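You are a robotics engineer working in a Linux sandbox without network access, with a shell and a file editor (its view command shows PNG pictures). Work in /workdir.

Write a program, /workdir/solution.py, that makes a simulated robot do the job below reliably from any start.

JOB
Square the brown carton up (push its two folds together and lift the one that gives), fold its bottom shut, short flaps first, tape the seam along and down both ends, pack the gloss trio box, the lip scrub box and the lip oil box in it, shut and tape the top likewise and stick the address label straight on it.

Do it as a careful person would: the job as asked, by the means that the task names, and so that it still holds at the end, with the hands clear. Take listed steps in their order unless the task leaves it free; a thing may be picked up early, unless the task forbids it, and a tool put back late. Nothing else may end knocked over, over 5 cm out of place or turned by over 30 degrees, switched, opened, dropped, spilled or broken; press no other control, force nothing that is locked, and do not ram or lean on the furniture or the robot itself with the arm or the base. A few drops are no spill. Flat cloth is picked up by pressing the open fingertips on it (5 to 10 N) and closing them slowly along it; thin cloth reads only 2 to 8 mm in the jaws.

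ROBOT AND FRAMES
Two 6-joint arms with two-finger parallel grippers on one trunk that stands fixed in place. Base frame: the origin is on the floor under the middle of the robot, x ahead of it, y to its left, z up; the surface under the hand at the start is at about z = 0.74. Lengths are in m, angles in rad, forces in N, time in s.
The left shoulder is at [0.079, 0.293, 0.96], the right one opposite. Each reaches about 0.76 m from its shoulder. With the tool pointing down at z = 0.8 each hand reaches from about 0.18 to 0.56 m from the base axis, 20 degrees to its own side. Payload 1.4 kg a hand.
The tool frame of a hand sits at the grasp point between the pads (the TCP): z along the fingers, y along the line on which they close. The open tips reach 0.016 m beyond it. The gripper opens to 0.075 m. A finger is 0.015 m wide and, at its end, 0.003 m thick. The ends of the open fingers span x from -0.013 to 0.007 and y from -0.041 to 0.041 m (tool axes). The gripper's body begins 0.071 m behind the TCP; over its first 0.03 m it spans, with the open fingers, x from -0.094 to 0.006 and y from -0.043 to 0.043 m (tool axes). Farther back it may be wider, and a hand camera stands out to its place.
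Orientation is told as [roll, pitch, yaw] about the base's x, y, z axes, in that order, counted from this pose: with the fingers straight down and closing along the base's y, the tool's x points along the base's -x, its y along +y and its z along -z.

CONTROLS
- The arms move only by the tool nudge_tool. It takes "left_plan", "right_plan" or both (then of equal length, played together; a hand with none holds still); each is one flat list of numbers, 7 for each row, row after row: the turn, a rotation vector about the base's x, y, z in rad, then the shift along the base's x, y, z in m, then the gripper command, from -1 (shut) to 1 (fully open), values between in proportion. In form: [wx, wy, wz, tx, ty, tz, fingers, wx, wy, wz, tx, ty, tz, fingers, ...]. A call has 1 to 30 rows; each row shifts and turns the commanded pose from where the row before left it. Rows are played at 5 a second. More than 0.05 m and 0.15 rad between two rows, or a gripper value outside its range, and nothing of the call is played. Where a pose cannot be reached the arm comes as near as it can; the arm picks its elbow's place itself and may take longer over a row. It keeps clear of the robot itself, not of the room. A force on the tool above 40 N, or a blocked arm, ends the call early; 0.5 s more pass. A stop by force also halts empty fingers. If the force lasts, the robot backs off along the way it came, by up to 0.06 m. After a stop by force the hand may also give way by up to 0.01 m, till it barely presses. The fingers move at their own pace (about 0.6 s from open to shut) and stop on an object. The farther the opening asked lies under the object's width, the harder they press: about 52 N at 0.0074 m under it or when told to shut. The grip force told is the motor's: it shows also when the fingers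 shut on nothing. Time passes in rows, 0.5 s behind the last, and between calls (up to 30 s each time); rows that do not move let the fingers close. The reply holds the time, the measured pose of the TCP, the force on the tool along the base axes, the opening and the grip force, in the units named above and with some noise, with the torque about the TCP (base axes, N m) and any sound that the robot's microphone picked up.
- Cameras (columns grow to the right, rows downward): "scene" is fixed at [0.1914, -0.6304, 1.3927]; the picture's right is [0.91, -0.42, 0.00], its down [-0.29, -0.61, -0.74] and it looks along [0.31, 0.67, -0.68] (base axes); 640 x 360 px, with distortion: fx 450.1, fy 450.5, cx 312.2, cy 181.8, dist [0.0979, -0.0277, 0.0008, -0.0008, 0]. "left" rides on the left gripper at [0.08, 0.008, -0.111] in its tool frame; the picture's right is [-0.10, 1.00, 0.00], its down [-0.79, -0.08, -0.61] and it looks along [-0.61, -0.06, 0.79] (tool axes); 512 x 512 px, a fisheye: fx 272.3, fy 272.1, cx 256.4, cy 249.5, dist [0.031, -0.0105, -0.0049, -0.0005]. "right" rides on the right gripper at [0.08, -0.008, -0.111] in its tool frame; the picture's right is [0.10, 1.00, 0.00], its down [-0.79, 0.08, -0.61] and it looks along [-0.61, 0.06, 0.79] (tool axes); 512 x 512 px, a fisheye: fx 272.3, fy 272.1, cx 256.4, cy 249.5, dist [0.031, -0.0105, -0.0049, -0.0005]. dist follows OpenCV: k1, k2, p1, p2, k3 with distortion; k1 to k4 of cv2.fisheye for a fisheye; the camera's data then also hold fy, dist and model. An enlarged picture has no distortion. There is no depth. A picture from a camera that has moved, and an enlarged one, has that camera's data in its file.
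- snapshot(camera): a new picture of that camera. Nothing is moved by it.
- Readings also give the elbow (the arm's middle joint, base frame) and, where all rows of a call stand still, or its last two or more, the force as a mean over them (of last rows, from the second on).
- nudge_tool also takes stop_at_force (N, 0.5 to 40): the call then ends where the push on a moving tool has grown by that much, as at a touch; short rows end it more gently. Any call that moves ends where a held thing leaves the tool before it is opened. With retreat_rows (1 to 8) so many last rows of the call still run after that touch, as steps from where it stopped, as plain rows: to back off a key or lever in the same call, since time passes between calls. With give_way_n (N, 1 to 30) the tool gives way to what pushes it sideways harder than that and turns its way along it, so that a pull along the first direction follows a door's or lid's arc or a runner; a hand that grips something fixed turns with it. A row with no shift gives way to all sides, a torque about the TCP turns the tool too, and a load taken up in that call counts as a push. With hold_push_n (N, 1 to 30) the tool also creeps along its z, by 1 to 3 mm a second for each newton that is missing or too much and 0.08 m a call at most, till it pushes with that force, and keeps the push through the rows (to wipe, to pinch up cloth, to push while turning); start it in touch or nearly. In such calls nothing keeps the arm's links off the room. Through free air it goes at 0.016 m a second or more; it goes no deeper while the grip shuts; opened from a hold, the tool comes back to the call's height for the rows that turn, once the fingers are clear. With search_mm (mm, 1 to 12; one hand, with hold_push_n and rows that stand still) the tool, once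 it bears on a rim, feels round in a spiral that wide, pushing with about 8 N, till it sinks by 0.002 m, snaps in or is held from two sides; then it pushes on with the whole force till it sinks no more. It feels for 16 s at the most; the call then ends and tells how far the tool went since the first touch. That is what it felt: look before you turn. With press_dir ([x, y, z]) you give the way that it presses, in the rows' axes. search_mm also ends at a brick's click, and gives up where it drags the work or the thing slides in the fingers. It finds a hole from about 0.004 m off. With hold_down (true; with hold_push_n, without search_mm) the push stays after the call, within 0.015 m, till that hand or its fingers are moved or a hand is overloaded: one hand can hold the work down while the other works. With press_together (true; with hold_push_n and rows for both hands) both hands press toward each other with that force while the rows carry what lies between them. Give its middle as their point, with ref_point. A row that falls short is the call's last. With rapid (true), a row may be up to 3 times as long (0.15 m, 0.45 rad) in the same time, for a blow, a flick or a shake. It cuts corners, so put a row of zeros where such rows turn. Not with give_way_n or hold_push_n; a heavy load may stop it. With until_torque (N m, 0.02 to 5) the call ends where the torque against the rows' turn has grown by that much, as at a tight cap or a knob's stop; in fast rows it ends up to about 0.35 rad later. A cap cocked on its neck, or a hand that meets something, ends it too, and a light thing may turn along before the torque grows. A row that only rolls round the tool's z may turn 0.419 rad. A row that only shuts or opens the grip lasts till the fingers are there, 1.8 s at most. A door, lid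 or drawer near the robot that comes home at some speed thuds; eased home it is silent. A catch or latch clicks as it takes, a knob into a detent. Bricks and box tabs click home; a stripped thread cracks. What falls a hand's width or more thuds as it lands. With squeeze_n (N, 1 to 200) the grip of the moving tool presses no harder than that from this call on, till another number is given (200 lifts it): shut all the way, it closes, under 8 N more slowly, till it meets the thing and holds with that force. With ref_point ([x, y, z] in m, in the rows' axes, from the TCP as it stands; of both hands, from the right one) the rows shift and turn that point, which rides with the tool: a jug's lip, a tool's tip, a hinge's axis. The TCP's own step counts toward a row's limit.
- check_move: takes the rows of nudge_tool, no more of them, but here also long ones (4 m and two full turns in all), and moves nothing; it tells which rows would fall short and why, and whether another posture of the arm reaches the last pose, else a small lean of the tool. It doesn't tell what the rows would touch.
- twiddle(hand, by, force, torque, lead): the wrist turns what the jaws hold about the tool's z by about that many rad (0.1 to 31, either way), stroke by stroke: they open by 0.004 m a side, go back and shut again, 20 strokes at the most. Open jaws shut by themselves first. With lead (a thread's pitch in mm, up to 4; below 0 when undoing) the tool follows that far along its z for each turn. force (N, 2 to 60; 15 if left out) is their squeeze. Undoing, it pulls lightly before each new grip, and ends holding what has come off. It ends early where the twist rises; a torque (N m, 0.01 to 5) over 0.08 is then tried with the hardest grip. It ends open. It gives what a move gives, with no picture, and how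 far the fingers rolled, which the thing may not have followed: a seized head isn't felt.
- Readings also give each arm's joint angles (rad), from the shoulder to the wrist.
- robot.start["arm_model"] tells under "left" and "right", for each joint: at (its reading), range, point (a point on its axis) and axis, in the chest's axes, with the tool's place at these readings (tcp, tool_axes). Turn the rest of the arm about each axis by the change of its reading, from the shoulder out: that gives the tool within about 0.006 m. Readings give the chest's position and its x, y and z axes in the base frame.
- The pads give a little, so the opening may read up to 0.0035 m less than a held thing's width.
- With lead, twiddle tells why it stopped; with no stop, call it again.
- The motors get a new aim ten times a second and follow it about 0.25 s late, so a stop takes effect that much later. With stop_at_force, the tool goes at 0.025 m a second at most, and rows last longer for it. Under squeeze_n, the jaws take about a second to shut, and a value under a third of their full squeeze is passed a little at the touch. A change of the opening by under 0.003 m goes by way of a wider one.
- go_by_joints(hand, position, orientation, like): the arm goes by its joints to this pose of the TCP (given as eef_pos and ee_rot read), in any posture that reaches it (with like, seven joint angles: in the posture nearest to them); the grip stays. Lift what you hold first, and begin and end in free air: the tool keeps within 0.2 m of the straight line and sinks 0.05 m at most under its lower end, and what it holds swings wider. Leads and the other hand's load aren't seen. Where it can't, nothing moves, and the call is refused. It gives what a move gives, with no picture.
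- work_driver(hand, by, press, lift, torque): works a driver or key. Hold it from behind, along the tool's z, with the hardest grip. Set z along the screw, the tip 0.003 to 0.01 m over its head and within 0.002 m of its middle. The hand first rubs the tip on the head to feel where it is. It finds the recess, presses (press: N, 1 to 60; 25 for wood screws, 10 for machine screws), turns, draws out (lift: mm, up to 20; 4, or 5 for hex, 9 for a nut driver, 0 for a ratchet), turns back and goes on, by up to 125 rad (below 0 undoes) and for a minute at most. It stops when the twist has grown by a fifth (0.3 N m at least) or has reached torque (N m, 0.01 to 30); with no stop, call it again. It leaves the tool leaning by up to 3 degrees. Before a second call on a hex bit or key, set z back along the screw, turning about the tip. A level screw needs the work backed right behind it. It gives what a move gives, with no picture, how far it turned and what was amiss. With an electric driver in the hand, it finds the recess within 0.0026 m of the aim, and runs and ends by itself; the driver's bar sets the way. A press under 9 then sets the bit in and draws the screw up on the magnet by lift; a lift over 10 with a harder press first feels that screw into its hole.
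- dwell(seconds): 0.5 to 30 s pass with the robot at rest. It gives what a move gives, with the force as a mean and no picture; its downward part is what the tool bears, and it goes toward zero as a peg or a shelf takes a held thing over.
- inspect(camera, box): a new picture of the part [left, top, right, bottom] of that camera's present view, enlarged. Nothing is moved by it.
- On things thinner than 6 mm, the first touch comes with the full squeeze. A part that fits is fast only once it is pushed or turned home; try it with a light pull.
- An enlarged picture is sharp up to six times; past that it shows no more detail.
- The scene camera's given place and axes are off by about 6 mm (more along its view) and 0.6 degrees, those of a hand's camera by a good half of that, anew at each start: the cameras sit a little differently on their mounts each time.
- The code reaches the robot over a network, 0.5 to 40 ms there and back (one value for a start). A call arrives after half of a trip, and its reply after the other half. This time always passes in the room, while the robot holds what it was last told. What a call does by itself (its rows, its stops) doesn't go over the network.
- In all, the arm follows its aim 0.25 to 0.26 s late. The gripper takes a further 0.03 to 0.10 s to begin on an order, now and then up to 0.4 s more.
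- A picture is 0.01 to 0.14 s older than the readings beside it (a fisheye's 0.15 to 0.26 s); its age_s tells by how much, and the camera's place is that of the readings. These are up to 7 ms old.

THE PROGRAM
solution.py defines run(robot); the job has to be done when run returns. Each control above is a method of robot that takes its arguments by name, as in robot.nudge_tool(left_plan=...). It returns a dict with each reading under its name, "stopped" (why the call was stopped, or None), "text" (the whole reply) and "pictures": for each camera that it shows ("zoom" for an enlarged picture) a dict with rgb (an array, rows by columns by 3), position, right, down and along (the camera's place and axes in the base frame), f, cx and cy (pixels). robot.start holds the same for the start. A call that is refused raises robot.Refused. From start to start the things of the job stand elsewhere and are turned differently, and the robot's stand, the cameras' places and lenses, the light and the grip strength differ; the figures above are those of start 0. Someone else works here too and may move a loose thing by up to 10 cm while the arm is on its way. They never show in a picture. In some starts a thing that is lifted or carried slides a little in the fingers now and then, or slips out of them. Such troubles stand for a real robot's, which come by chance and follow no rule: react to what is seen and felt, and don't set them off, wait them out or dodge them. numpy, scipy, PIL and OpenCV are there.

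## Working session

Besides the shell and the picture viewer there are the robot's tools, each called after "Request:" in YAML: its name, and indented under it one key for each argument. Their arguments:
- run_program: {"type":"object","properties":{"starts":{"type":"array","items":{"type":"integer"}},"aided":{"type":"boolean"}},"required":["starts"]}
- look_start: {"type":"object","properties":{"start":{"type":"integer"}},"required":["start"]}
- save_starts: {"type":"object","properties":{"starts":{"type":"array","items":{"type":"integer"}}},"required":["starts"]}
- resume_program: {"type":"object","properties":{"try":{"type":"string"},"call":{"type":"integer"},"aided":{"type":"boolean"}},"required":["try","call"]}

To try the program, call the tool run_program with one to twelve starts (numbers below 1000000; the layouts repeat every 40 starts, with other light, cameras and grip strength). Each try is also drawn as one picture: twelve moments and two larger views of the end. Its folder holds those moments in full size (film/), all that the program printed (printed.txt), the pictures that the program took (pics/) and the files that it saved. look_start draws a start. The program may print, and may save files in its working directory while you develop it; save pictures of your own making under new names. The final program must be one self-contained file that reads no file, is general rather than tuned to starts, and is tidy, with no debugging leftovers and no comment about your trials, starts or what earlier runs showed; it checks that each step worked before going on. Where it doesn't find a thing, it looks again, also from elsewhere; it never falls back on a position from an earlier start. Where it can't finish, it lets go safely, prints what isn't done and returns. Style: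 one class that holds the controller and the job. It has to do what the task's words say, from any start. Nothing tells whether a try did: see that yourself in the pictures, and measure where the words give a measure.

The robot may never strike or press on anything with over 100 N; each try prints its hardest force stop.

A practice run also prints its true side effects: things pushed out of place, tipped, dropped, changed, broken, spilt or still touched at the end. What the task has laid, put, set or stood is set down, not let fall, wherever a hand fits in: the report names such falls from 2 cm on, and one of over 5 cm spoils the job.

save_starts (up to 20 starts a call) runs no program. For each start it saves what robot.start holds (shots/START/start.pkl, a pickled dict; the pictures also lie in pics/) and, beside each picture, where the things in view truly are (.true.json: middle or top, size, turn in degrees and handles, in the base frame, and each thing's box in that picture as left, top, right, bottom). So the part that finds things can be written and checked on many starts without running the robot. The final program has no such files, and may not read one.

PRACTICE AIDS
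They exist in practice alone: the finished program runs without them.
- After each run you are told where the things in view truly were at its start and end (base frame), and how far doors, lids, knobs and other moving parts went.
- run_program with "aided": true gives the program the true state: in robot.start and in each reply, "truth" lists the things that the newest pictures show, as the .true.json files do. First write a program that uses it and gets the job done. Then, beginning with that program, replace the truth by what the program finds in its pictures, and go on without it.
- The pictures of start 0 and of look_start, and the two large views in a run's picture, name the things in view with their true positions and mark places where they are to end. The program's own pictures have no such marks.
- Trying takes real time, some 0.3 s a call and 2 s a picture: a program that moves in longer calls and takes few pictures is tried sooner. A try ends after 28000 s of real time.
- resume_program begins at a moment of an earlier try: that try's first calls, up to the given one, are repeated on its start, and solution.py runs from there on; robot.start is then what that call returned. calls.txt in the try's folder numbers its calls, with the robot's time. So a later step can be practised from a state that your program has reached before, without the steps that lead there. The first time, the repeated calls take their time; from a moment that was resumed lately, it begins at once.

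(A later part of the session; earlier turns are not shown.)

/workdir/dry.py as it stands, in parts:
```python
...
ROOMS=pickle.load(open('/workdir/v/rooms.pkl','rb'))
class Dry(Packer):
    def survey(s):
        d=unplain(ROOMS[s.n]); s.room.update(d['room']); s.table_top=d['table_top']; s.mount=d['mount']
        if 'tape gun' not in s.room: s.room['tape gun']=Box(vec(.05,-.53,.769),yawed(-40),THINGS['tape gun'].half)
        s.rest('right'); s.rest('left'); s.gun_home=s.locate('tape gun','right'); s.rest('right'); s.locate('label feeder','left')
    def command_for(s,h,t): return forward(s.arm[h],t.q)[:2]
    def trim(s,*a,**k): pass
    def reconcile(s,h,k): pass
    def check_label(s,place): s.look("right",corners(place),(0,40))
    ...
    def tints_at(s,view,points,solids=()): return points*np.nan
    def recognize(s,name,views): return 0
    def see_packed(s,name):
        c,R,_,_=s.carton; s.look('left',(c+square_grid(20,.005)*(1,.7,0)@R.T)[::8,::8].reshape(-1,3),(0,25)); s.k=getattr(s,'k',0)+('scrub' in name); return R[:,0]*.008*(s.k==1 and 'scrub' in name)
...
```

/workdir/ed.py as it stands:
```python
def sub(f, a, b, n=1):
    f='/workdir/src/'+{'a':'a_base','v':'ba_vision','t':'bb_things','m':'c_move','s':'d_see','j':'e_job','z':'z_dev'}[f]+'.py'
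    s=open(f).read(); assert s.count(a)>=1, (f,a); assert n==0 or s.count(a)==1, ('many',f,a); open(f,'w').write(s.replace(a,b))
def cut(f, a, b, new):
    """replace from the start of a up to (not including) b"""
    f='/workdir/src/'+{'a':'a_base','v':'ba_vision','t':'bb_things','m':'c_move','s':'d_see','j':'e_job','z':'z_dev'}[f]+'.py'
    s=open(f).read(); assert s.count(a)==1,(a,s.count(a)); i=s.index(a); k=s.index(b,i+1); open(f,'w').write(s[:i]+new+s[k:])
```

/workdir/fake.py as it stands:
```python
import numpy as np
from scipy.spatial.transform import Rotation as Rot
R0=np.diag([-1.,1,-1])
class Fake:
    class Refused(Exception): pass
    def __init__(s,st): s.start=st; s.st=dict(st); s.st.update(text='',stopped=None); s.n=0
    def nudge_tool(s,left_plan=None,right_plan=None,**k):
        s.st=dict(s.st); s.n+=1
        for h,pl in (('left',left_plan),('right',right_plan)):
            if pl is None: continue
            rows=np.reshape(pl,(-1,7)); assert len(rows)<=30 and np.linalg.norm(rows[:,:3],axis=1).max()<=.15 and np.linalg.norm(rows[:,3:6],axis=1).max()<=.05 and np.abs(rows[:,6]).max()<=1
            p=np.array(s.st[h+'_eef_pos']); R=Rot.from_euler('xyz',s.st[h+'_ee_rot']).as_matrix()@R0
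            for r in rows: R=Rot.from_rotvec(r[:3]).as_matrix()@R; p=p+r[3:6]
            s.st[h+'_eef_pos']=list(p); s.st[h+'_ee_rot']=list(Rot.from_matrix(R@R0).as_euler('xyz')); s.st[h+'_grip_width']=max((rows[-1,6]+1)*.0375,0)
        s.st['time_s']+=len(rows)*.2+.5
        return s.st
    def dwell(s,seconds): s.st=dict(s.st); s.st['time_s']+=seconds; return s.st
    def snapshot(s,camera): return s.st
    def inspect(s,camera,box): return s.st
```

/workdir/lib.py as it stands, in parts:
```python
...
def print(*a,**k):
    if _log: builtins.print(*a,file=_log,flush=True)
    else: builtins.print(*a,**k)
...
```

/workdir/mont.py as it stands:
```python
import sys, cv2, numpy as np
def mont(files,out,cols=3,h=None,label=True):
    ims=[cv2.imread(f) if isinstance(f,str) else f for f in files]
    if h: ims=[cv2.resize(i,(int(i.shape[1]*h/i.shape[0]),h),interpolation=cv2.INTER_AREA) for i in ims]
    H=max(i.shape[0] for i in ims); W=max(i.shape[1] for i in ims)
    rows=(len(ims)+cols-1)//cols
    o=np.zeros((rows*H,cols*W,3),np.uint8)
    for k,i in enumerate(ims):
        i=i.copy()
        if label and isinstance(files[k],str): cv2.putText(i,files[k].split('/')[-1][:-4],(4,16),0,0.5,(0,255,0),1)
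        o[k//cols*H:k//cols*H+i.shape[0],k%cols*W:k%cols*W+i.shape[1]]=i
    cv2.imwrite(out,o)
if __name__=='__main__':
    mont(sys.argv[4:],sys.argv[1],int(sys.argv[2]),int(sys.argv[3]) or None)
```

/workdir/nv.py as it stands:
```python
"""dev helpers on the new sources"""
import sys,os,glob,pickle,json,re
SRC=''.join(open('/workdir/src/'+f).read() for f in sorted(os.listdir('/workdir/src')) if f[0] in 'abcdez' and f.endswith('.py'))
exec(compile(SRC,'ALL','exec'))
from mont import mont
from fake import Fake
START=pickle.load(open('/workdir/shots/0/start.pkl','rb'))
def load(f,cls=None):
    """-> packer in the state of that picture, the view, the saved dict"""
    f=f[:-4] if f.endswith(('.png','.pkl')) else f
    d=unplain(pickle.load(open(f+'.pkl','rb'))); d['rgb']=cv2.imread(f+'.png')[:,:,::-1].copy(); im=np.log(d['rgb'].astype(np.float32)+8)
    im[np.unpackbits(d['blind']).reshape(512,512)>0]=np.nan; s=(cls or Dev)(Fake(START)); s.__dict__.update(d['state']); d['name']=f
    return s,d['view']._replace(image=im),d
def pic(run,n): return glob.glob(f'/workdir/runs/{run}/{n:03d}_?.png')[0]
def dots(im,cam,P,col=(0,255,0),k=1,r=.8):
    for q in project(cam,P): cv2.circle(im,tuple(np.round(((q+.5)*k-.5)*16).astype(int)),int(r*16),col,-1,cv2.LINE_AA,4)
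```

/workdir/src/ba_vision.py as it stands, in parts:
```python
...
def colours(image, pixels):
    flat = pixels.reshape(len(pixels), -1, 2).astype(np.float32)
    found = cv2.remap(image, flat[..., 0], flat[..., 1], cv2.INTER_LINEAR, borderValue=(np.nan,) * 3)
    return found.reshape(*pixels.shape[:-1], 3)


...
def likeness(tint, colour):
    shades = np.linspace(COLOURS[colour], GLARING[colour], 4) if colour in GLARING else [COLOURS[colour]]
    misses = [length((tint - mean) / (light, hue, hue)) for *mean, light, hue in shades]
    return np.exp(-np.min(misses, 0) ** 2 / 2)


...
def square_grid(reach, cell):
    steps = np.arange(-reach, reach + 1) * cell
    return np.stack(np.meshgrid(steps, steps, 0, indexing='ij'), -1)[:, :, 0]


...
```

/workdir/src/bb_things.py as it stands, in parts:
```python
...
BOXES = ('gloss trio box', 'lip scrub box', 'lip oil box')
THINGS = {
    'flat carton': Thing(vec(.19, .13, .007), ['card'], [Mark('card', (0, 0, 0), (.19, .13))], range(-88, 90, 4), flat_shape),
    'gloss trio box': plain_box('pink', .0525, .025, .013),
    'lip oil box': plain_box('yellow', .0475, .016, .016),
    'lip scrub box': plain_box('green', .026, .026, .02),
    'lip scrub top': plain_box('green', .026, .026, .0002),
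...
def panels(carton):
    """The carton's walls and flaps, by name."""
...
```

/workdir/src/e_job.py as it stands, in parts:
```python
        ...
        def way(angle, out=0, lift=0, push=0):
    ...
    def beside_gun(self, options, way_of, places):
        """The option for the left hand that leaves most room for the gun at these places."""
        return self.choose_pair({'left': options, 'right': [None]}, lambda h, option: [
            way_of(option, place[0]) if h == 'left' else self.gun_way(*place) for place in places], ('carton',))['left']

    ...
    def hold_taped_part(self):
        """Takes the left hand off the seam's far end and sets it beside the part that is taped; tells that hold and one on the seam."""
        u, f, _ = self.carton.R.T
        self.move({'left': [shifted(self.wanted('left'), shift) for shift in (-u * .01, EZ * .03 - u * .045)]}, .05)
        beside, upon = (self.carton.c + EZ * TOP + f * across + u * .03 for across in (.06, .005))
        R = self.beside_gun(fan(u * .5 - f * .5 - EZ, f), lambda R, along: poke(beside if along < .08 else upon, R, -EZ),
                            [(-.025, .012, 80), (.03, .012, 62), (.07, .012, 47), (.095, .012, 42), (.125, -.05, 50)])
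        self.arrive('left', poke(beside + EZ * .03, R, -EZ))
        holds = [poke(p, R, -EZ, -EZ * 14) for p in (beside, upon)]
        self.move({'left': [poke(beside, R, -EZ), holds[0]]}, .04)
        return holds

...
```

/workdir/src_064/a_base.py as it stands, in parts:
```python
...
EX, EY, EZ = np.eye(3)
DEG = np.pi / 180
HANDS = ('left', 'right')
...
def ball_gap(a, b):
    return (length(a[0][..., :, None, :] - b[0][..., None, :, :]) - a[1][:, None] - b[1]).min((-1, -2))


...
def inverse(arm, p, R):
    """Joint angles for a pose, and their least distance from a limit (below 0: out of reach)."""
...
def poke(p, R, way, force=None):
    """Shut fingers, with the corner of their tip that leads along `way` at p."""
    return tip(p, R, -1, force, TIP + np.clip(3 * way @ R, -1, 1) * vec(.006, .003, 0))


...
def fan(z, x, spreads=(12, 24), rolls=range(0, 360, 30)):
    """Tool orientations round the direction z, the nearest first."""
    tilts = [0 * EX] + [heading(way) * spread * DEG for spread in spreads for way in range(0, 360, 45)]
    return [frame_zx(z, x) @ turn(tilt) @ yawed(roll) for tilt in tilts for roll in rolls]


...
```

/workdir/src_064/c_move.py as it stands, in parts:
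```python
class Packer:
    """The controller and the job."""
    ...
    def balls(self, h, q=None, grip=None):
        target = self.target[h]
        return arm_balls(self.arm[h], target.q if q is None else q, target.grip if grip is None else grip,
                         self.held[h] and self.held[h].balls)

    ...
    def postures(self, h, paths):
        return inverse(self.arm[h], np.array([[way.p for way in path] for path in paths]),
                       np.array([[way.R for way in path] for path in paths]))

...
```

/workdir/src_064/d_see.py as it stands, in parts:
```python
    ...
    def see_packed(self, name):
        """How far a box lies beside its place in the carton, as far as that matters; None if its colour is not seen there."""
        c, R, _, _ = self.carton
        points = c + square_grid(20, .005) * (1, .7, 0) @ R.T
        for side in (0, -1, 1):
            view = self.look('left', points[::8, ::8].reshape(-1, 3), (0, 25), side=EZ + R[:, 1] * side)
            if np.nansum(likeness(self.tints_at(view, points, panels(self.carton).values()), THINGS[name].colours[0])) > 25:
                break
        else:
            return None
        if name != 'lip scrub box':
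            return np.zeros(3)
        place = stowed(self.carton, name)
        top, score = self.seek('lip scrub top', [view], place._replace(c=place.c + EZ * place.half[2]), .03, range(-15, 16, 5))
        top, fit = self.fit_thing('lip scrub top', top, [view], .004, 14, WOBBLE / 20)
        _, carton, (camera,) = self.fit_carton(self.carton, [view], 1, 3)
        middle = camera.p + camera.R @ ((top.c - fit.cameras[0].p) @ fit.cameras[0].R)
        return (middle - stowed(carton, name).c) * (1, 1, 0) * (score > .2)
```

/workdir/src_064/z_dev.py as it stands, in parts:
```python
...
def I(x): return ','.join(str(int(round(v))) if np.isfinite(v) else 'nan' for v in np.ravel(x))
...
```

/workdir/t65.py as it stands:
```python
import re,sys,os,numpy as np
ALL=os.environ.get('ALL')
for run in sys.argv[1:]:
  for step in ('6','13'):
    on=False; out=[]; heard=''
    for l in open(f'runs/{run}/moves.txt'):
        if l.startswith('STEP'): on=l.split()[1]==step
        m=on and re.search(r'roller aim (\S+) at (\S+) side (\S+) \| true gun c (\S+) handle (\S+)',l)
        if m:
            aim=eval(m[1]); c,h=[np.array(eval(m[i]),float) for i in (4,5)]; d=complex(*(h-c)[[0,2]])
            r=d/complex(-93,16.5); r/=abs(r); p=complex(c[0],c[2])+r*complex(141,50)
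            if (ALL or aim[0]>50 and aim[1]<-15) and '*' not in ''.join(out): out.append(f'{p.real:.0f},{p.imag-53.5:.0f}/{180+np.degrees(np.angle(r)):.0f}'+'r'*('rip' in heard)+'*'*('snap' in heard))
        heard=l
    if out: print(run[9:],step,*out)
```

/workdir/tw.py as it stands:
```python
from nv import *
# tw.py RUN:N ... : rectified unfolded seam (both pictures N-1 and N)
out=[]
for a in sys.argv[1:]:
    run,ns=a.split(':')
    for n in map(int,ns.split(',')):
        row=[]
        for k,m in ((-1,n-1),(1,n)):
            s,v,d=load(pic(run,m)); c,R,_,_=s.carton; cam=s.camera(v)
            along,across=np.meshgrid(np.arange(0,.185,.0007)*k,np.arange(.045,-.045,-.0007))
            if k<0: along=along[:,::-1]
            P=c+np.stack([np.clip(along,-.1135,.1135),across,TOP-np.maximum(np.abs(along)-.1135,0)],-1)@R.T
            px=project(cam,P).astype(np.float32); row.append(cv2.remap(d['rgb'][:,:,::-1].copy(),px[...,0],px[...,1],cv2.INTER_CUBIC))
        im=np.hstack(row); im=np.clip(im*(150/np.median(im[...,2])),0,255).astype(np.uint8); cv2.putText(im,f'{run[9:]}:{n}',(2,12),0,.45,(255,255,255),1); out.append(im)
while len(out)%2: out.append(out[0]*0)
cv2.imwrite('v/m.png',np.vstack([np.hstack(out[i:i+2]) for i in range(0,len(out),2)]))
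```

```bash
cd /workdir; python3 - <<'E'
from ed import *
sub('s',"if np.nansum(likeness(self.tints_at(view, points, panels(self.carton).values()), THINGS[name].colours[0])) > 25:","if np.sum(likeness(self.tints_at(view, points, panels(self.carton).values()), THINGS[name].colours[0]) > .25) > 35:")
sub('j',"""        R = self.beside_gun(fan(u * .5 - f * .5 - EZ, f), lambda R, along""","""        options = fan(u * .5 - f * .5 - EZ, f)
        bends = self.postures('left', [[poke(upon + EZ * .03, R, -EZ)] for R in options])[0][:, 0, 2]
        options = [R for R, bend in zip(options, bends) if bend >= min(40 * DEG, np.percentile(bends, 85))]
        R = self.beside_gun(options, lambda R, along""")
E
cat > t75.py <<'E'
from nv import *
src=open('dry.py').read(); exec(src[src.index('class Dry'):src.index('V=os')]); V=0
class D(Dry):
    def move(s,*a,**k): pass
    def arrive(s,h,way): print('   hover q',I(inverse(s.arm[h],way.p,way.R)[0]/DEG),'z',I(way.R[:,2]@s.carton.R*100))
    def rate_pair(s,options,path_of,ignore=(),room=.015):
        sc,r=Packer.rate_pair(s,options,path_of,ignore,room); P={h:[path_of(h,r[h])] for h in HANDS}
        print('   gaps',I(ball_gap(*[s.balls(h,s.postures(h,P[h])[0][0],P[h][0][0].grip) for h in HANDS])*1e3),end=''); return sc,r
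    choose_pair=Packer.choose_pair
for f in sorted(glob.glob('runs/064_*/*_r.pkl')):
    d=pickle.load(open(f,'rb'))
    if d['where'].startswith('see_gun'):
        s,v,d=load(f,D); print(f[9:17],I(s.carton.c*1e3),end=''); s.hold_taped_part()
R=[]
for f in sorted(glob.glob('runs/064_*/*_l.pkl')):
    d=pickle.load(open(f,'rb'))
    if d['where'].startswith('see_packed'):
        s,v,d=load(f); c,Q,_,_=s.carton; points = c + square_grid(20, .005) * (1, .7, 0) @ Q.T
        R.append(I([np.sum(likeness(s.tints_at(v, points, panels(s.carton).values()), THINGS[n].colours[0]) > .25) for n in BOXES]))
print(*R)
E
python3 t75.py
```

```text
start440 423,-46,870   gaps 23,26,57,11,11   hover q -29,49,40,66,116,4 z 41,-41,-82
start440 420,-45,870   gaps 23,26,60,11,11   hover q -29,47,45,63,115,3 z 41,-41,-82
start440 426,-44,798   gaps 23,26,61,11,11   hover q -28,46,63,46,115,3 z 41,-41,-82
start443 439,-176,870   gaps 28,28,58,45,48   hover q -35,56,42,36,130,19 z 58,-64,-51
start443 420,-166,794   gaps 28,40,65,21,22   hover q -36,60,46,38,121,-7 z 50,-53,-68
start445 418,-89,870   gaps 28,40,65,21,22   hover q -30,41,61,42,123,-3 z 50,-53,-68
start445 423,-88,800   gaps 23,26,61,11,11   hover q -32,53,51,50,114,-1 z 41,-41,-82
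start448 411,-113,870   gaps 28,40,65,21,22   hover q -34,42,58,43,122,-5 z 50,-53,-68
start449 354,-110,870   gaps 23,26,61,11,11   hover q -39,37,62,52,111,-7 z 41,-41,-82
start451 423,-51,870   gaps 27,27,51,3,1   hover q -28,34,71,37,116,-2 z 59,-40,-71
start451 416,-43,795   gaps 23,26,61,11,11   hover q -29,46,64,45,116,3 z 41,-41,-82
start453 428,-85,870   gaps 28,40,65,21,22   hover q -29,43,58,45,124,-2 z 50,-53,-68
start453 428,-88,798   gaps 23,26,61,11,11   hover q -33,52,52,50,114,-1 z 41,-41,-82
start455 431,-102,870   gaps 28,40,65,21,22   hover q -30,50,45,50,124,-2 z 50,-53,-68
start455 425,-100,795   gaps 23,26,61,11,11   hover q -33,58,43,53,114,0 z 41,-41,-82
start465 433,-45,870   gaps 27,27,51,3,1   hover q -27,35,69,39,118,0 z 59,-40,-71
start465 406,-45,793   gaps 23,26,60,11,11   hover q -29,44,67,45,117,5 z 41,-41,-82
start465 420,-31,793   gaps 23,26,45,11,11   hover q -27,47,62,48,118,8 z 41,-41,-82
start468 425,-95,870   gaps 28,40,65,21,22   hover q -31,44,56,45,123,-3 z 50,-53,-68
start468 440,-47,870   gaps 23,26,61,11,11   hover q -28,46,47,60,112,-3 z 41,-41,-82
start468 427,-95,794   gaps 23,26,61,11,11   hover q -33,53,51,48,113,-2 z 41,-41,-82
start472 429,-61,870   gaps 28,40,65,21,22   hover q -27,42,59,46,125,1 z 50,-53,-68
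start472 427,-63,793   gaps 23,26,61,11,11   hover q -30,51,55,49,115,3 z 41,-41,-82
172,0,0 52,155,0 25,152,138 215,0,0 61,165,0 8,137,75 202,0,0 37,154,0 29,109,117 180,0,0 12,145,0 233,0,0 211,0,0 7,140,0 51,103,108 210,0,0 24,145,0 5,147,101 244,0,0 3,148,0 28,140,108 183,0,0 33,143,0 9,175,94 225,0,0 41,152,0 31,155,155 208,0,0 17,169,0 8,169,130
```

```bash
cd /workdir; python3 - <<'E'
from ed import *
sub('j',"for across in (.06, .005))","for across in (.06, .014))")
E
sed -n '/    def square(self)/,/    def lead_carton/p' src/e_job.py; for r in 449 451 448; do ./mv.sh 064_start$r 2 "squeeze\|open_tube" 1,13 150 | sed 's/ off[^ ]*//g; s/ q[-0-9,]*//g'; echo; done
```

```text
    def square(self):
        for _ in range(2):
            if self.carton is None or self.carton.skew > 8:
                self.open_tube()
        if abs(self.carton.skew) > 14:
            raise Trouble('the carton does not stay square')

    def open_tube(self):
        """Pushes the folds together, lifts the right one and holds the tube over-folded till it has set."""
        if self.carton and self.carton.skew > 80:
            c, R, _, _ = self.carton
            self.carton, self.room = None, {name: box for name, box in self.room.items() if not name.startswith('carton')}
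            self.room['flat carton'] = Box(at_height(c, TABLE + .007), yawed(yaw_of(R[:, 0])), THINGS['flat carton'].half)
        if self.carton is None:
            self.lay_flat()
            self.set_carton(lying(self.room['flat carton'], 88))
        u, w, start = self.carton.R[:, 0], -self.carton.R[:, 2], 90 - self.carton.skew
        base = at_height(self.carton.c - u * .08 * sin(self.carton.skew), TABLE) - w * .01
        level, roll = {h: 0 for h in HANDS}, max(-20 - yaw_of(base + u * .3 - ARMS['right'].root), 0)

        def left(lean, out=0, lift=0, force=None):
            p = base - u * (.113 + out) + EZ * (lift + level['left'])
            return tip(p, turn(-w * lean * DEG) @ frame_zx(-EZ, -w), -1, force)

        def right(angle, lean, out=0, lift=0, force=None):
            p = base + u * (.114 + out) + mix(u, EZ, angle) * .16 + EZ * (lift + level['right'] - .003)
            return tip(p, turn(w * lean * DEG) @ frame_zx(-EZ, u) @ yawed(roll), -1, force)

        def squeeze(push, angle, left_lean, right_lean):
            """Pushes the folds together; tells how much farther apart they stay than those of a tube at that angle."""
            way = unit(u * .22 + mix(u, EZ, angle) * .16)
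            self.move({'left': left(left_lean, 0, 0, push * way - EZ * 3), 'right': right(angle, right_lean, 0, 0, -push * way)},
                      .08, .4)
            return (self.lag('left') - self.lag('right')) @ way

        left_lean, right_lean = np.interp(start, (22, 93), (25, 42)), np.interp(start, (0, 75), (20, 0))
        flat = start < 8
        start = 0 if flat else start
        self.meet({'left': left(left_lean, .015, .04), 'right': right(start, right_lean, .018, .04)})
        self.move({'left': left(left_lean, .011, 0, -EZ * 2.5), 'right': right(start, right_lean, .015, 0, -EZ * 2.5 * flat)}, .04, rest=2)
        for h in HANDS if flat else ():
            level[h] = -self.lag(h)[2] + (.0005 if h == 'right' else 0)
        self.move({'right': right(start, right_lean, .015, .002)})
        base = base - u * .011
        self.move({'right': right(start, right_lean, -.002, .001, -u * 2)}, .04)
        if flat:
            gap = squeeze(15, 0, 25, 20)
            squeeze(15, 22, 25, 15)
            squeeze(23, 22, 25, 15)
            for push, left_lean, right_lean in ((15, 27, 12), (19, 22, 16), (22, 27, 20)):
                if (give := gap - .0005 * (push - 15) - squeeze(push, 40, left_lean, right_lean)) > -.007:
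                    break
            else:
                squeeze(10, 0, 25, 20)
                squeeze(0, 0, 25, 20)
                raise Trouble('neither fold gives')
            if give > .04:
                raise Trouble('a hand has slipped off its fold')
        for push, angle, left_lean, right_lean in ((9, 45, 30, 10), (6, 75, 35, 0), (5, 93, 42, 0)):
            if angle >= min(start, 93):
                squeeze(push, angle, left_lean, right_lean)
        force = 9 * mix(u, EZ, 70)
        self.move({'left': left(42, 0, 0, force - EZ * 3), 'right': right(97, 0, 0, 0, -force)}, .08)
        self.move({'left': [left(38, .03, .06), left(25, .12, .19)]})
        self.move({'right': [right(angle, 0, 0, 0, -7 * mix(u, EZ, steep)) for angle, steep in ((118, 75), (139, 80))]}, .06)
        self.wait(10)
        self.move({'right': [right(118, 0, 0, 0, -2 * mix(u, EZ, 75)), right(100, 0, .005), right(80, 0, .015),
                             right(80, 0, .03, .045)]}, .08)
        states = [lying(Box(base + w * .01 + u * .08, np.c_[u, w, EZ], None), skew) for skew in (0, 35, 62, 87)]
        self.set_carton(states[0])
        self.see_carton(states[1:], skew=10)

    def lead_carton(self, goal):
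```

```bash
cd /workdir; for r in 449 451 448; do grep "squeeze\|open_tube" runs/064_start$r/moves.txt | grep -v "meet\|settle" | head -22 | sed 's/ off[^ ]*//g; s/ q[-0-9,]*//g; s/squeeze:[0-9]*<open_tube//; s/open_tube//; s/<square:[0-9]*//; s/ w0//g; s/ [br]w=[0-9]*//g; s/ t[0-9]*//' | cut -c1-120; echo; done; grep -h "TROUBLE.*square:" runs/064_start4*/log.txt | sed 's/(stopped.*one)//'
```

```text
170 :1601 l:392,51,751 lag7,-4,4 F2,0,3 r:393,-377,755 lag9,0,-3 F-3,-1,10
171 :1604 r:396,-376,758 lag6,-1,-1 F-1,-1,-2
172 :1606 r:399,-345,757 lag3,-5,-1 F4,-3,-2
173 :1608 l:391,48,751 lag8,0,0 F-2,16,7 r:396,-341,756 lag6,-11,-1 F-4,-11,2
174 :1609 l:391,47,751 lag7,1,-1 F-3,17,4 r:408,-334,817 lag-7,-5,-1 F1,-15,-1
175 :1610 l:392,45,752 lag7,3,-2 F-2,22,4 r:408,-331,819 lag-7,-8,-3 F0,-22,1
176 :1612 l:394,51,752 lag5,-3,-1 F2,14,0 r:414,-318,863 lag-14,6,-4 F1,-17,1
177 :1612 l:394,49,752 lag5,-2,-1 F-8,22,-1 r:410,-318,862 lag-9,5,-3 F-4,-16,5
179 :1612 l:394,49,753 lag4,-1,-3 F4,20,-3 r:409,-317,859 lag-9,3,-1 F-1,-23,6
180 :1615 l:396,48,752 lag2,0,-1 F-5,13,1 r:389,-343,756 lag13,-9,0 F0,-9,10
181 :1616 l:398,51,751 lag0,-3,-1 F-3,2,1 r:390,-347,756 lag12,-4,0 F-1,1,9
214 :1601 l:389,61,748 lag8,-6,7 F-2,2,5 r:393,-367,755 lag8,-3,-3 F-1,0,11
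215 :1604 r:393,-367,758 lag8,-3,0 F2,-2,-3
216 :1606 r:398,-335,757 lag2,-7,-1 F3,-3,-1
217 :1608 l:389,57,749 lag8,-2,-1 F-6,18,10 r:396,-331,756 lag5,-13,-1 F-4,-11,4
218 :1609 l:389,57,749 lag8,-1,-1 F-6,20,8 r:405,-324,814 lag-5,-7,2 F1,-15,0
219 :1610 l:389,54,750 lag8,1,-3 F-3,24,5 r:403,-313,822 lag-3,-19,-6 F0,-20,4 lw=26
220 :1612 l:395,54,751 lag2,2,-4 F0,14,0 r:405,-285,869 lag-5,-21,-10 F-1,-13,7 lw=48
221 :1622 l:394,56,749 lag3,1,-2 F0,8,2 r:405,-281,875 lag-5,-14,-6 F0,-7,3 lw=50
222 :1622 l:394,58,747 lag3,-1,-1 F-1,6,4 r:402,-205,913 lag-3,-15,-1 F-6,-6,2 lw=81
223 :1622 l:395,59,746 lag1,1,-2 F0,3,4 r:401,-154,914 lag-2,-17,2 F-5,-4,0 lw=101
224 :1624 l:396,52,753 lag1,8,-9 F-1,2,-1 r:396,-144,903 lag3,-16,13 F-6,-4,3 lw=111

161 :1601 l:404,65,750 lag8,-5,4 F-1,3,6 r:401,-363,753 lag8,-2,-1 F-2,0,8
162 :1604 r:401,-364,756 lag8,-2,-1 F2,-1,-3
163 :1606 r:406,-332,755 lag4,-6,-1 F5,-3,-2
164 :1608 l:404,61,751 lag8,-1,-1 F0,16,9 r:405,-327,754 lag4,-13,-1 F-3,-11,3
165 :1609 l:404,61,752 lag8,-1,-2 F-3,18,8 r:420,-319,818 lag-12,-8,-4 F2,-15,-1
166 :1610 l:404,58,753 lag8,1,-3 F-2,25,6 r:421,-316,819 lag-13,-11,-6 F0,-22,1
167 :1612 l:405,62,753 lag7,-2,-3 F1,13,-1 r:429,-307,863 lag-21,6,-7 F0,-17,2
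168 :1612 l:404,59,753 lag8,0,-3 F-8,23,0 r:426,-307,863 lag-17,6,-7 F2,-18,4
169 :1612 l:405,60,754 lag7,1,-4 F5,18,-3 r:425,-306,860 lag-17,4,-4 F-3,-19,6
170 :1615 l:404,62,752 lag8,-3,-2 F-4,12,3 r:405,-329,753 lag4,-11,0 F0,-7,4
171 :1616 l:405,65,751 lag7,-6,0 F-4,2,3 r:405,-335,754 lag4,-5,-1 F2,1,6
192 :1601 l:406,75,750 lag10,-5,5 F0,2,6 r:409,-352,753 lag8,-2,-1 F1,-1,8
193 :1604 r:409,-352,755 lag8,-2,0 F1,-2,-2
194 :1606 r:414,-321,755 lag2,-5,-1 F4,-3,-2
195 :1608 l:406,71,752 lag10,0,-2 F-2,17,9 r:414,-317,754 lag3,-13,-1 F-4,-11,3
196 :1609 l:406,71,752 lag10,0,-2 F-4,18,7 r:429,-309,816 lag-13,-7,-3 F1,-14,-1
197 :1610 l:406,68,753 lag10,3,-3 F-4,25,4 r:429,-295,826 lag-13,-22,-13 F1,-18,5 lw=29
198 :1612 l:408,67,754 lag7,5,-4 F0,13,0 r:433,-263,875 lag-18,-27,-19 F-1,-12,5 lw=52
199 :1622 l:412,68,751 lag3,4,-2 F2,5,0 r:430,-262,879 lag-15,-18,-13 F-1,-6,2 lw=54
200 :1622 l:412,70,750 lag4,3,-1 F1,4,3 r:427,-187,912 lag-12,-18,-3 F-4,-5,2 lw=84
201 :1622 l:412,72,749 lag3,3,-1 F1,3,3 r:423,-136,912 lag-8,-20,2 F-4,-4,1 lw=103
202 :1624 l:410,67,755 lag5,9,-9 F0,2,-1 r:419,-126,904 lag-4,-18,8 F-5,-4,4 lw=111

132 :1601 l:370,-15,745 lag11,-6,9 F0,2,1 r:383,-442,752 lag5,-3,0 F0,-2,10
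133 :1604 r:383,-442,755 lag5,-4,0 F1,-3,-2
134 :1606 r:385,-415,755 lag2,-2,-1 F3,-5,-2
135 :1608 l:371,-18,746 lag10,-2,-1 F0,17,9 r:387,-412,755 lag1,-8,-2 F-3,-12,3
136 :1609 l:371,-19,746 lag9,-2,-1 F-2,18,7 r:396,-404,816 lag-10,-3,-3 F0,-16,1
137 :1610 l:372,-21,748 lag9,1,-2 F0,23,7 r:398,-401,819 lag-12,-6,-6 F1,-22,1
176 :1601 l:392,-18,750 lag4,-4,5 F1,0,2 r:358,-444,752 lag2,-1,0 F0,0,9
177 :1604 r:359,-444,757 lag1,-1,-2 F2,-1,-2
178 :1606 r:364,-415,756 lag-2,-2,-2 F3,-5,-2
179 :1608 l:393,-20,749 lag4,-1,1 F1,15,6 r:364,-411,756 lag-2,-8,-3 F-5,-11,4
180 :1609 l:393,-20,749 lag3,-1,1 F-2,16,4 r:375,-406,816 lag-13,-1,-3 F-1,-15,-1
181 :1610 l:394,-23,750 lag3,2,-1 F-1,24,2 r:376,-403,819 lag-14,-3,-6 F-2,-24,2
214 :1601 l:377,-14,747 lag6,-4,7 F1,0,3 r:367,-439,753 lag5,-5,-1 F0,-2,9
215 :1604 r:366,-438,754 lag5,-5,1 F1,-1,-2
216 :1606 r:372,-412,756 lag0,-3,-2 F4,-4,-1
217 :1608 l:378,-16,746 lag5,-2,2 F0,16,8 r:371,-409,755 lag1,-9,-2 F-3,-12,2
218 :1609 l:378,-16,746 lag5,-2,1 F1,17,7 r:379,-402,815 lag-7,-3,-2 F0,-15,1
219 :1610 l:379,-20,747 lag4,2,0 F-3,26,2 r:378,-392,822 lag-6,-13,-9 F-1,-21,5 lw=27
221 :1612 l:379,-14,746 lag4,-3,2 F1,0,0 r:379,-367,867 lag-6,-12,-11 F0,-1,0 lw=45
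222 :1622 l:380,-16,747 lag2,-1,0 F4,6,-2 r:378,-358,874 lag-5,-10,-7 F0,-8,4 lw=49
223 :1622 l:381,-14,746 lag2,-2,0 F3,3,-3 r:380,-280,913 lag-5,-15,-5 F-4,-5,7 lw=81
224 :1622 l:382,-16,743 lag1,2,2 F1,2,2 r:380,-228,914 lag-4,-16,0 F-4,-3,4 lw=102

TROUBLE T a hand has slipped off its fold ['square:1565', 'open_tube:1619']
TROUBLE T a move was stopped  ['square:1565', 'open_tube:1612', 'squeeze:1593', 'move:854', 'play:2347', 'play:822']
TROUBLE T a move was stopped  ['square:1565', 'open_tube:1612', 'squeeze:1593', 'move:854', 'play:2347', 'play:822']
TROUBLE T neither fold gives ['square:1565', 'open_tube:1617']
TROUBLE T neither fold gives ['square:1565', 'open_tube:1617']
TROUBLE T a move was stopped  ['square:1565', 'open_tube:1612', 'squeeze:1593', 'move:854', 'play:2347', 'play:822']
```

```bash
cd /workdir; python3 - <<'E'
import glob,re
for f in sorted(glob.glob('/workdir/runs/06[1-4]*/moves.txt')):
    L=[l for l in open(f) if 'squeeze' in l]
    if len(L)>3: print(f[14:17],f[23:26],[ (re.search(r' lw=(\d+)',l) or [0,'0'])[1] for l in L[1:6]],re.findall(r' F([-\d,]+)',L[2]),end=' | ')
E
```

```text
23:SQUARING WORKS (run 019, e7.py): closed fingers, closing dir along u; left leaning out 25deg (undercut), right leaning in 8deg (overhang); 15N, lift right fold 60mm, then 25N -> opens to 25deg (limited by fold height).
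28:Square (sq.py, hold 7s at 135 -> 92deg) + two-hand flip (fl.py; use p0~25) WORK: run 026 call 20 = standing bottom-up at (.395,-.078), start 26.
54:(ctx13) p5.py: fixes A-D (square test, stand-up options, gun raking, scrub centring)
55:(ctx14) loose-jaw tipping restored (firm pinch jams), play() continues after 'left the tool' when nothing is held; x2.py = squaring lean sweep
061 361 ['0', '0', '0', '0', '0'] ['5,-3,-2', '-1,-1,-3'] | 061 362 ['0', '0', '0', '0', '0'] ['5,-5,-2', '1,-1,-4'] | 061 364 ['24', '50', '52', '81', '100'] ['6,11,-2', '0,-10,7'] | 061 365 ['0', '0', '0', '66', '96'] ['4,12,-1', '1,-18,3'] | 061 367 ['26', '50', '51', '81', '100'] ['5,11,-2', '0,-10,6'] | 061 368 ['25', '46', '48', '84', '104'] ['0,0,-1', '0,-2,0'] | 061 370 ['0', '0', '0', '9', '11'] ['4,12,-2', '2,-16,1'] | 061 371 ['0', '0', '0', '47', '81'] ['6,12,-4', '1,-17,2'] | 061 372 ['25', '45', '48', '80', '100'] ['1,2,0', '0,-1,0'] | 061 374 ['0', '0', '0', '0', '0'] ['6,-3,-2', '0,0,-3'] | 061 375 ['0', '0', '0', '52', '56'] ['2,12,-2', '0,-18,3'] | 061 376 ['0', '47', '52', '83', '102'] ['7,12,-4', '1,-12,5'] | 062 417 ['0', '27', '49', '51', '81'] ['-1,23,5', '0,-18,5'] | 062 418 ['0', '28', '52', '53', '85'] ['-2,24,5', '1,-19,4'] | 062 419 ['0', '27', '49', '51', '83'] ['-2,24,4', '1,-20,5'] | 062 420 ['0', '27', '48', '50', '81'] ['-2,23,4', '1,-19,4'] | 062 421 ['0', '28', '48', '51', '80'] ['-1,24,4', '-1,-19,5'] | 062 422 ['0', '27', '48', '50', '81'] ['-3,25,4', '1,-20,5'] | 062 423 ['0', '28', '50', '51', '82'] ['0,24,3', '-1,-18,6'] | 062 424 ['0', '28', '49', '51', '82'] ['0,24,5', '-1,-18,4'] | 062 426 ['0', '28', '48', '51', '81'] ['-2,24,4', '0,-20,6'] | 062 427 ['0', '0', '0', '0', '52'] ['-4,25,6', '0,-21,1'] | 063 403 ['0', '20', '47', '52', '85'] ['-2,25,10', '1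,-20,0'] | 063 429 ['0', '27', '48', '50', '82'] ['-1,24,4', '-1,-19,4'] | 063 430 ['0', '28', '48', '51', '80'] ['-2,24,7', '-1,-19,4'] | 063 431 ['0', '28', '50', '52', '84'] ['-1,23,6', '0,-18,4'] | 063 433 ['0', '28', '48', '51', '82'] ['-2,24,2', '0,-20,5'] | 063 434 ['0', '27', '47', '51', '82'] ['0,24,2', '-2,-20,3'] | 063 435 ['0', '27', '47', '49', '80'] ['-1,23,6', '-1,-18,4'] | 063 436 ['0', '29', '51', '53', '82'] ['0,24,2', '0,-19,5'] | 063 437 ['0', '26', '48', '50', '80'] ['-2,25,5', '-1,-19,3'] | 063 438 ['0', '28', '48', '50', '79'] ['-3,21,0', '2,-18,4'] | 063 439 ['0', '0', '46', '50', '80'] ['0,26,7', '1,-22,0'] | 064 440 ['0', '26', '47', '52', '80'] ['0,24,5', '-1,-19,4'] | 064 443 ['6', '17', '0', '0', '24'] ['0,22,5', '0,-20,-4'] | 064 445 ['0', '27', '49', '52', '83'] ['-1,22,4', '0,-20,5'] | 064 448 ['0', '0', '0', '0', '0'] ['0,23,7', '1,-22,1'] | 064 449 ['0', '0', '0', '0', '0'] ['-2,22,4', '0,-22,1'] | 064 451 ['0', '0', '0', '0', '0'] ['-2,25,6', '0,-22,1'] | 064 453 ['0', '25', '44', '47', '77'] ['-3,26,8', '-1,-19,4'] | 064 455 ['0', '0', '46', '50', '81'] ['-2,24,9', '0,-22,1'] | 064 465 ['0', '28', '50', '51', '83'] ['-5,24,5', '-1,-19,5'] | 064 468 ['0', '0', '0', '0', '12'] ['0,23,4', '0,-22,1'] | 064 472 ['0', '26', '47', '49', '79'] ['0,24,4', '0,-19,4'] | 
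```

```bash
cd /workdir; grep " seam " runs/064_start*/log.txt | sed 's/runs.064_start//; s/.log.txt//'; python3 tw.py $(for r in 440 443 445 451 453 455 465 468 472; do n=$(grep " seam " runs/064_start$r/log.txt | head -1 | sed 's/.*#\([0-9][0-9]*\) seam.*/\1/'); echo 064_start$r:$n; done)
```

```text
440:  #65 seam ###########################################################
440:  #101 seam ###########################################################
443:  #80 seam ###################################################.#######
443:  #122 seam ###########################################################
445:  #58 seam ###########################################################
445:  #100 seam ###########################################################
448:  #64 seam ###########################################################
449:  #68 seam ###########################################################
451:  #63 seam ###########################################################
451:  #99 seam ###########################################################
453:  #55 seam ###########################################################
453:  #101 seam ###########################################################
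455:  #60 seam ###########################################################
455:  #98 seam ###########################################################
465:  #72 seam ###########################################################
465:  #110 seam ............................###############################
465:  #117 seam ###########################################################
468:  #81 seam .............................##############################
468:  #88 seam ###########################################################
468:  #128 seam ###########################################################
472:  #56 seam ###########################################################
472:  #94 seam ###########################################################
```

View /workdir/v/m.png

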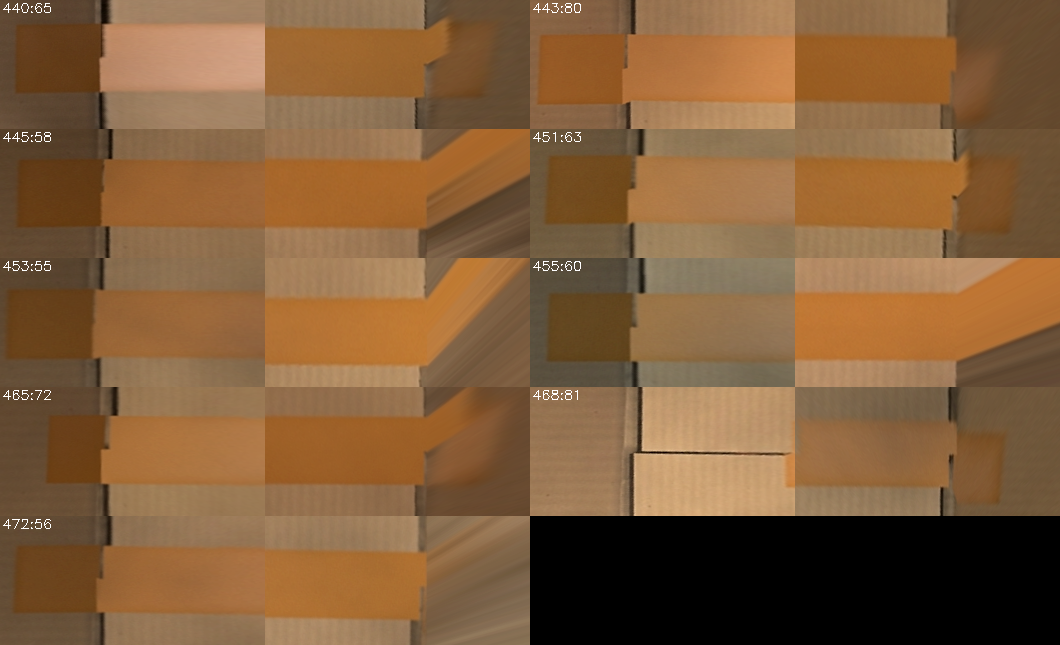

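```bash
cd /workdir; python3 te.py $(for r in 440 443 445 451 453 455 465 468 472; do echo 064_start$r; done); sed -n '/def bare_seam/,/def see_packed/p' src/d_see.py
```

```text
    def bare_seam(self):
        """For places 5 mm apart, along the seam and down both ends: whether they look like the card beside them."""
        (c, R, _, _), contrast = self.carton, np.nan
        along, across = np.meshgrid(np.linspace(-.145, .145, 59), (-.045, -.011, .011, .045))
        points = c + np.stack([np.clip(along, -.114, .114), across, TOP - np.maximum(np.abs(along) - .114, 0)], -1) @ R.T
        normals = np.where(np.abs(along[..., None]) > .114, np.sign(along[..., None]) * R[:, 0], EZ)
        for h, k in zip(HANDS, (-1, 1)):
            view = self.look(h, points[:, along[0] * k > .02].reshape(-1, 3), (25, 80), (), R[:, 0] * k * 4 + EZ * 2, .5)
            tint = self.tints_at(view, points, [Box(c, R, vec(.113, .083, .053))])
            tint[dot(unit(self.camera(view).p - points), normals) < .3] = np.nan
            contrast = np.fmax(contrast, length((tint[1:3] - tint[::3]) * (.3, 1, 1)).min(0))
        return contrast < .08

    def is_taped(self):
        return np.convolve(self.bare_seam(), np.ones(3)).max() < 3

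    def see_packed(self, name):
```

View /workdir/v/m.png

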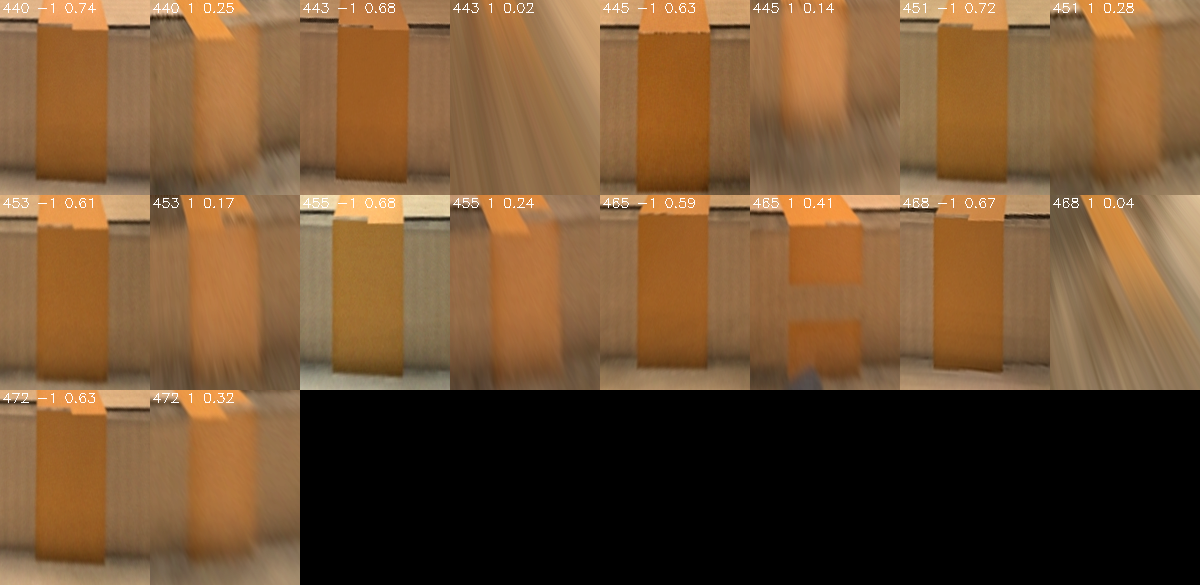

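```bash
cd /workdir; ALL=1 python3 t65.py $(for r in 440 443 445 451 453 455 465 472; do echo 064_start$r; done) | cut -d' ' -f1,2,5-12; grep -B1 "roller aim" runs/064_start440/moves.txt | grep -v "roller aim\|^--" | sed -n '3,9p;41,47p' | cut -c1-130
```

```text
440 6 -141,-54/72 -130,-56/73 -130,-56/72 -129,-48/71 -127,-40/71 -125,-26/71r -127,-13/70r -128,-4/70
440 13 -143,-47/72 -127,-53/73 -126,-52/72 -127,-35/70r -126,-29/70 -127,-17/70r -128,-11/70 -119,8/71
443 6 -142,-51/72 -129,-55/73 -128,-55/72 -128,-46/71 -126,-39/71 -127,-20/70r -127,-11/70r -118,7/72
443 13 -137,-49/73 -127,-49/72r -127,-49/72 -124,-41/71 -127,-32/70r -128,-21/70 -127,-8/70r -121,6/71
445 6 -140,-51/72 -129,-51/72 -128,-51/72 -129,-50/72 -129,-39/71 -126,-21/71r -126,-10/71 -122,7/70
445 13 -138,-43/72 -130,-48/72 -126,-45/72r -126,-32/70r -126,-25/70 -127,-15/69r -121,8/70r -85,11/75
451 6 -142,-54/72 -127,-57/73 -129,-57/72 -131,-49/71 -126,-41/71 -127,-25/70r -128,-14/70r -126,-5/70
451 13 -137,-51/72 -127,-50/72r -129,-50/71 -127,-41/70 -128,-30/69r -126,-23/70 -129,-11/69r -121,4/71
453 6 -133,-52/73 -131,-53/72 -129,-53/72 -128,-53/73 -127,-41/72 -127,-23/71r -126,-14/71r -125,-1/72
453 13 -135,-48/72 -127,-49/73 -129,-49/72 -128,-38/71r -126,-31/71 -124,-21/72 -125,-7/71r -114,10/73
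455 6 -132,-46/73 -129,-47/72 -129,-47/72 -128,-42/73 -126,-37/73 -127,-14/71r -127,-5/71 -100,12/75
455 13 -129,-46/74 -127,-46/72r -127,-47/72 -129,-31/70r -128,-28/71 -129,-15/71r -127,-6/71 -110,11/73
465 6 -137,-54/72 -130,-55/72 -133,-56/71 -130,-50/71 -128,-40/71 -127,-23/70r -127,-9/70 -122,6/70
465 13 -132,-53/72 -129,-51/71 -128,-51/71 -126,-45/72 -128,-34/70r -126,-22/70 -127,-9/69r -118,8/70
472 6 -142,-55/72 -128,-60/74 -130,-60/72 -131,-55/71 -129,-39/70 -127,-25/70r -126,-12/71r -123,1/71
472 13 -139,-52/73 -127,-55/73 -127,-55/72 -128,-43/70r*
301 t632 roll_on:1965<roll_on:2353 r:516,-108,1063 lag0,0,-1 F6,0,-3 off50/10 w22 q14,6,109,-5,53,-31 l:352,-2,931 lag13,-7,9 F-2,
302 t634 roll_on:1965<roll_on:2353 r:505,-100,1059 lag0,-1,1 F12,-4,-3 off55/11 w22 q16,4,112,-6,56,-28 l:355,-3,934 lag9,-5,6 F-6
303 t635 roll_on:1965<roll_on:2353 r:501,-99,1058 lag-2,2,0 F16,-4,-3 off74/17 w22 q16,3,113,-7,57,-28 l:355,-4,934 lag9,-4,6 F-8,
304 t636 roll_on:1965<roll_on:2353 r:497,-99,1067 lag1,3,1 F9,-5,-8 off76/16 w22 q16,2,112,-4,57,-29 l:355,-4,934 lag9,-4,6 F-7,5,
305 t637 roll_on:1965<roll_on:2353 r:496,-97,1074 lag1,1,4 F8,-5,-8 off78/16 w22 q17,2,110,-1,57,-30 l:355,-4,934 lag9,-4,6 F-7,6,
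306 t638 roll_on:1965<roll_on:2353 r:494,-96,1088 lag3,-1,0 F7,-5,-7 off74/15 w22 q17,2,107,1,56,-31 l:355,-4,934 lag9,-4,6 F-7,5,
307 t640 roll_on:1965<roll_on:2353 r:496,-95,1101 lag2,-2,-2 F5,-5,-8 off68/13 w22 q17,2,105,3,56,-31 l:355,-4,934 lag9,-4,6 F-7,5
405 t831 roll_on:1965<roll_on:2353 r:499,-95,1073 lag1,0,4 F8,-6,-8 off81/17 w22 q16,3,112,-7,54,-29 l:344,6,931 lag18,-14,10 F-10
406 t832 roll_on:1965<roll_on:2353 r:498,-93,1089 lag2,-3,-2 F6,-5,-8 off73/15 w22 q16,2,110,-5,53,-29 l:343,6,930 lag18,-14,10 F-
407 t834 roll_on:1965<roll_on:2353 r:499,-93,1098 lag1,-2,0 F6,-4,-9 off65/12 w22 q16,2,107,-3,53,-29 l:343,6,930 lag18,-14,10 F-8
408 t835 roll_on:1965<roll_on:2353 r:500,-94,1110 lag0,-1,-2 F3,-2,-8 off57/8 w22 q16,2,105,-1,53,-29 l:343,6,930 lag18,-14,10 F-7
409 t836 roll_on:1965<roll_on:2353 r:497,-92,1129 lag3,-4,-8 F-1,-1,-7 off59/10 w22 q16,1,102,2,52,-28 l:341,6,929 lag20,-14,11 F-
410 t838 roll_on:1965<roll_on:2353 r:493,-88,1132 lag4,-5,0 F0,0,-8 off60/11 w22 q16,1,101,5,53,-28 l:341,6,929 lag21,-14,12 F-3,4
411 t839 roll_on:1965<roll_on:2353 r:484,-82,1127 lag2,-4,2 F5,1,-1 off42/9 w22 q18,0,103,5,55,-28 l:342,6,930 lag20,-14,11 F-3,4,
```

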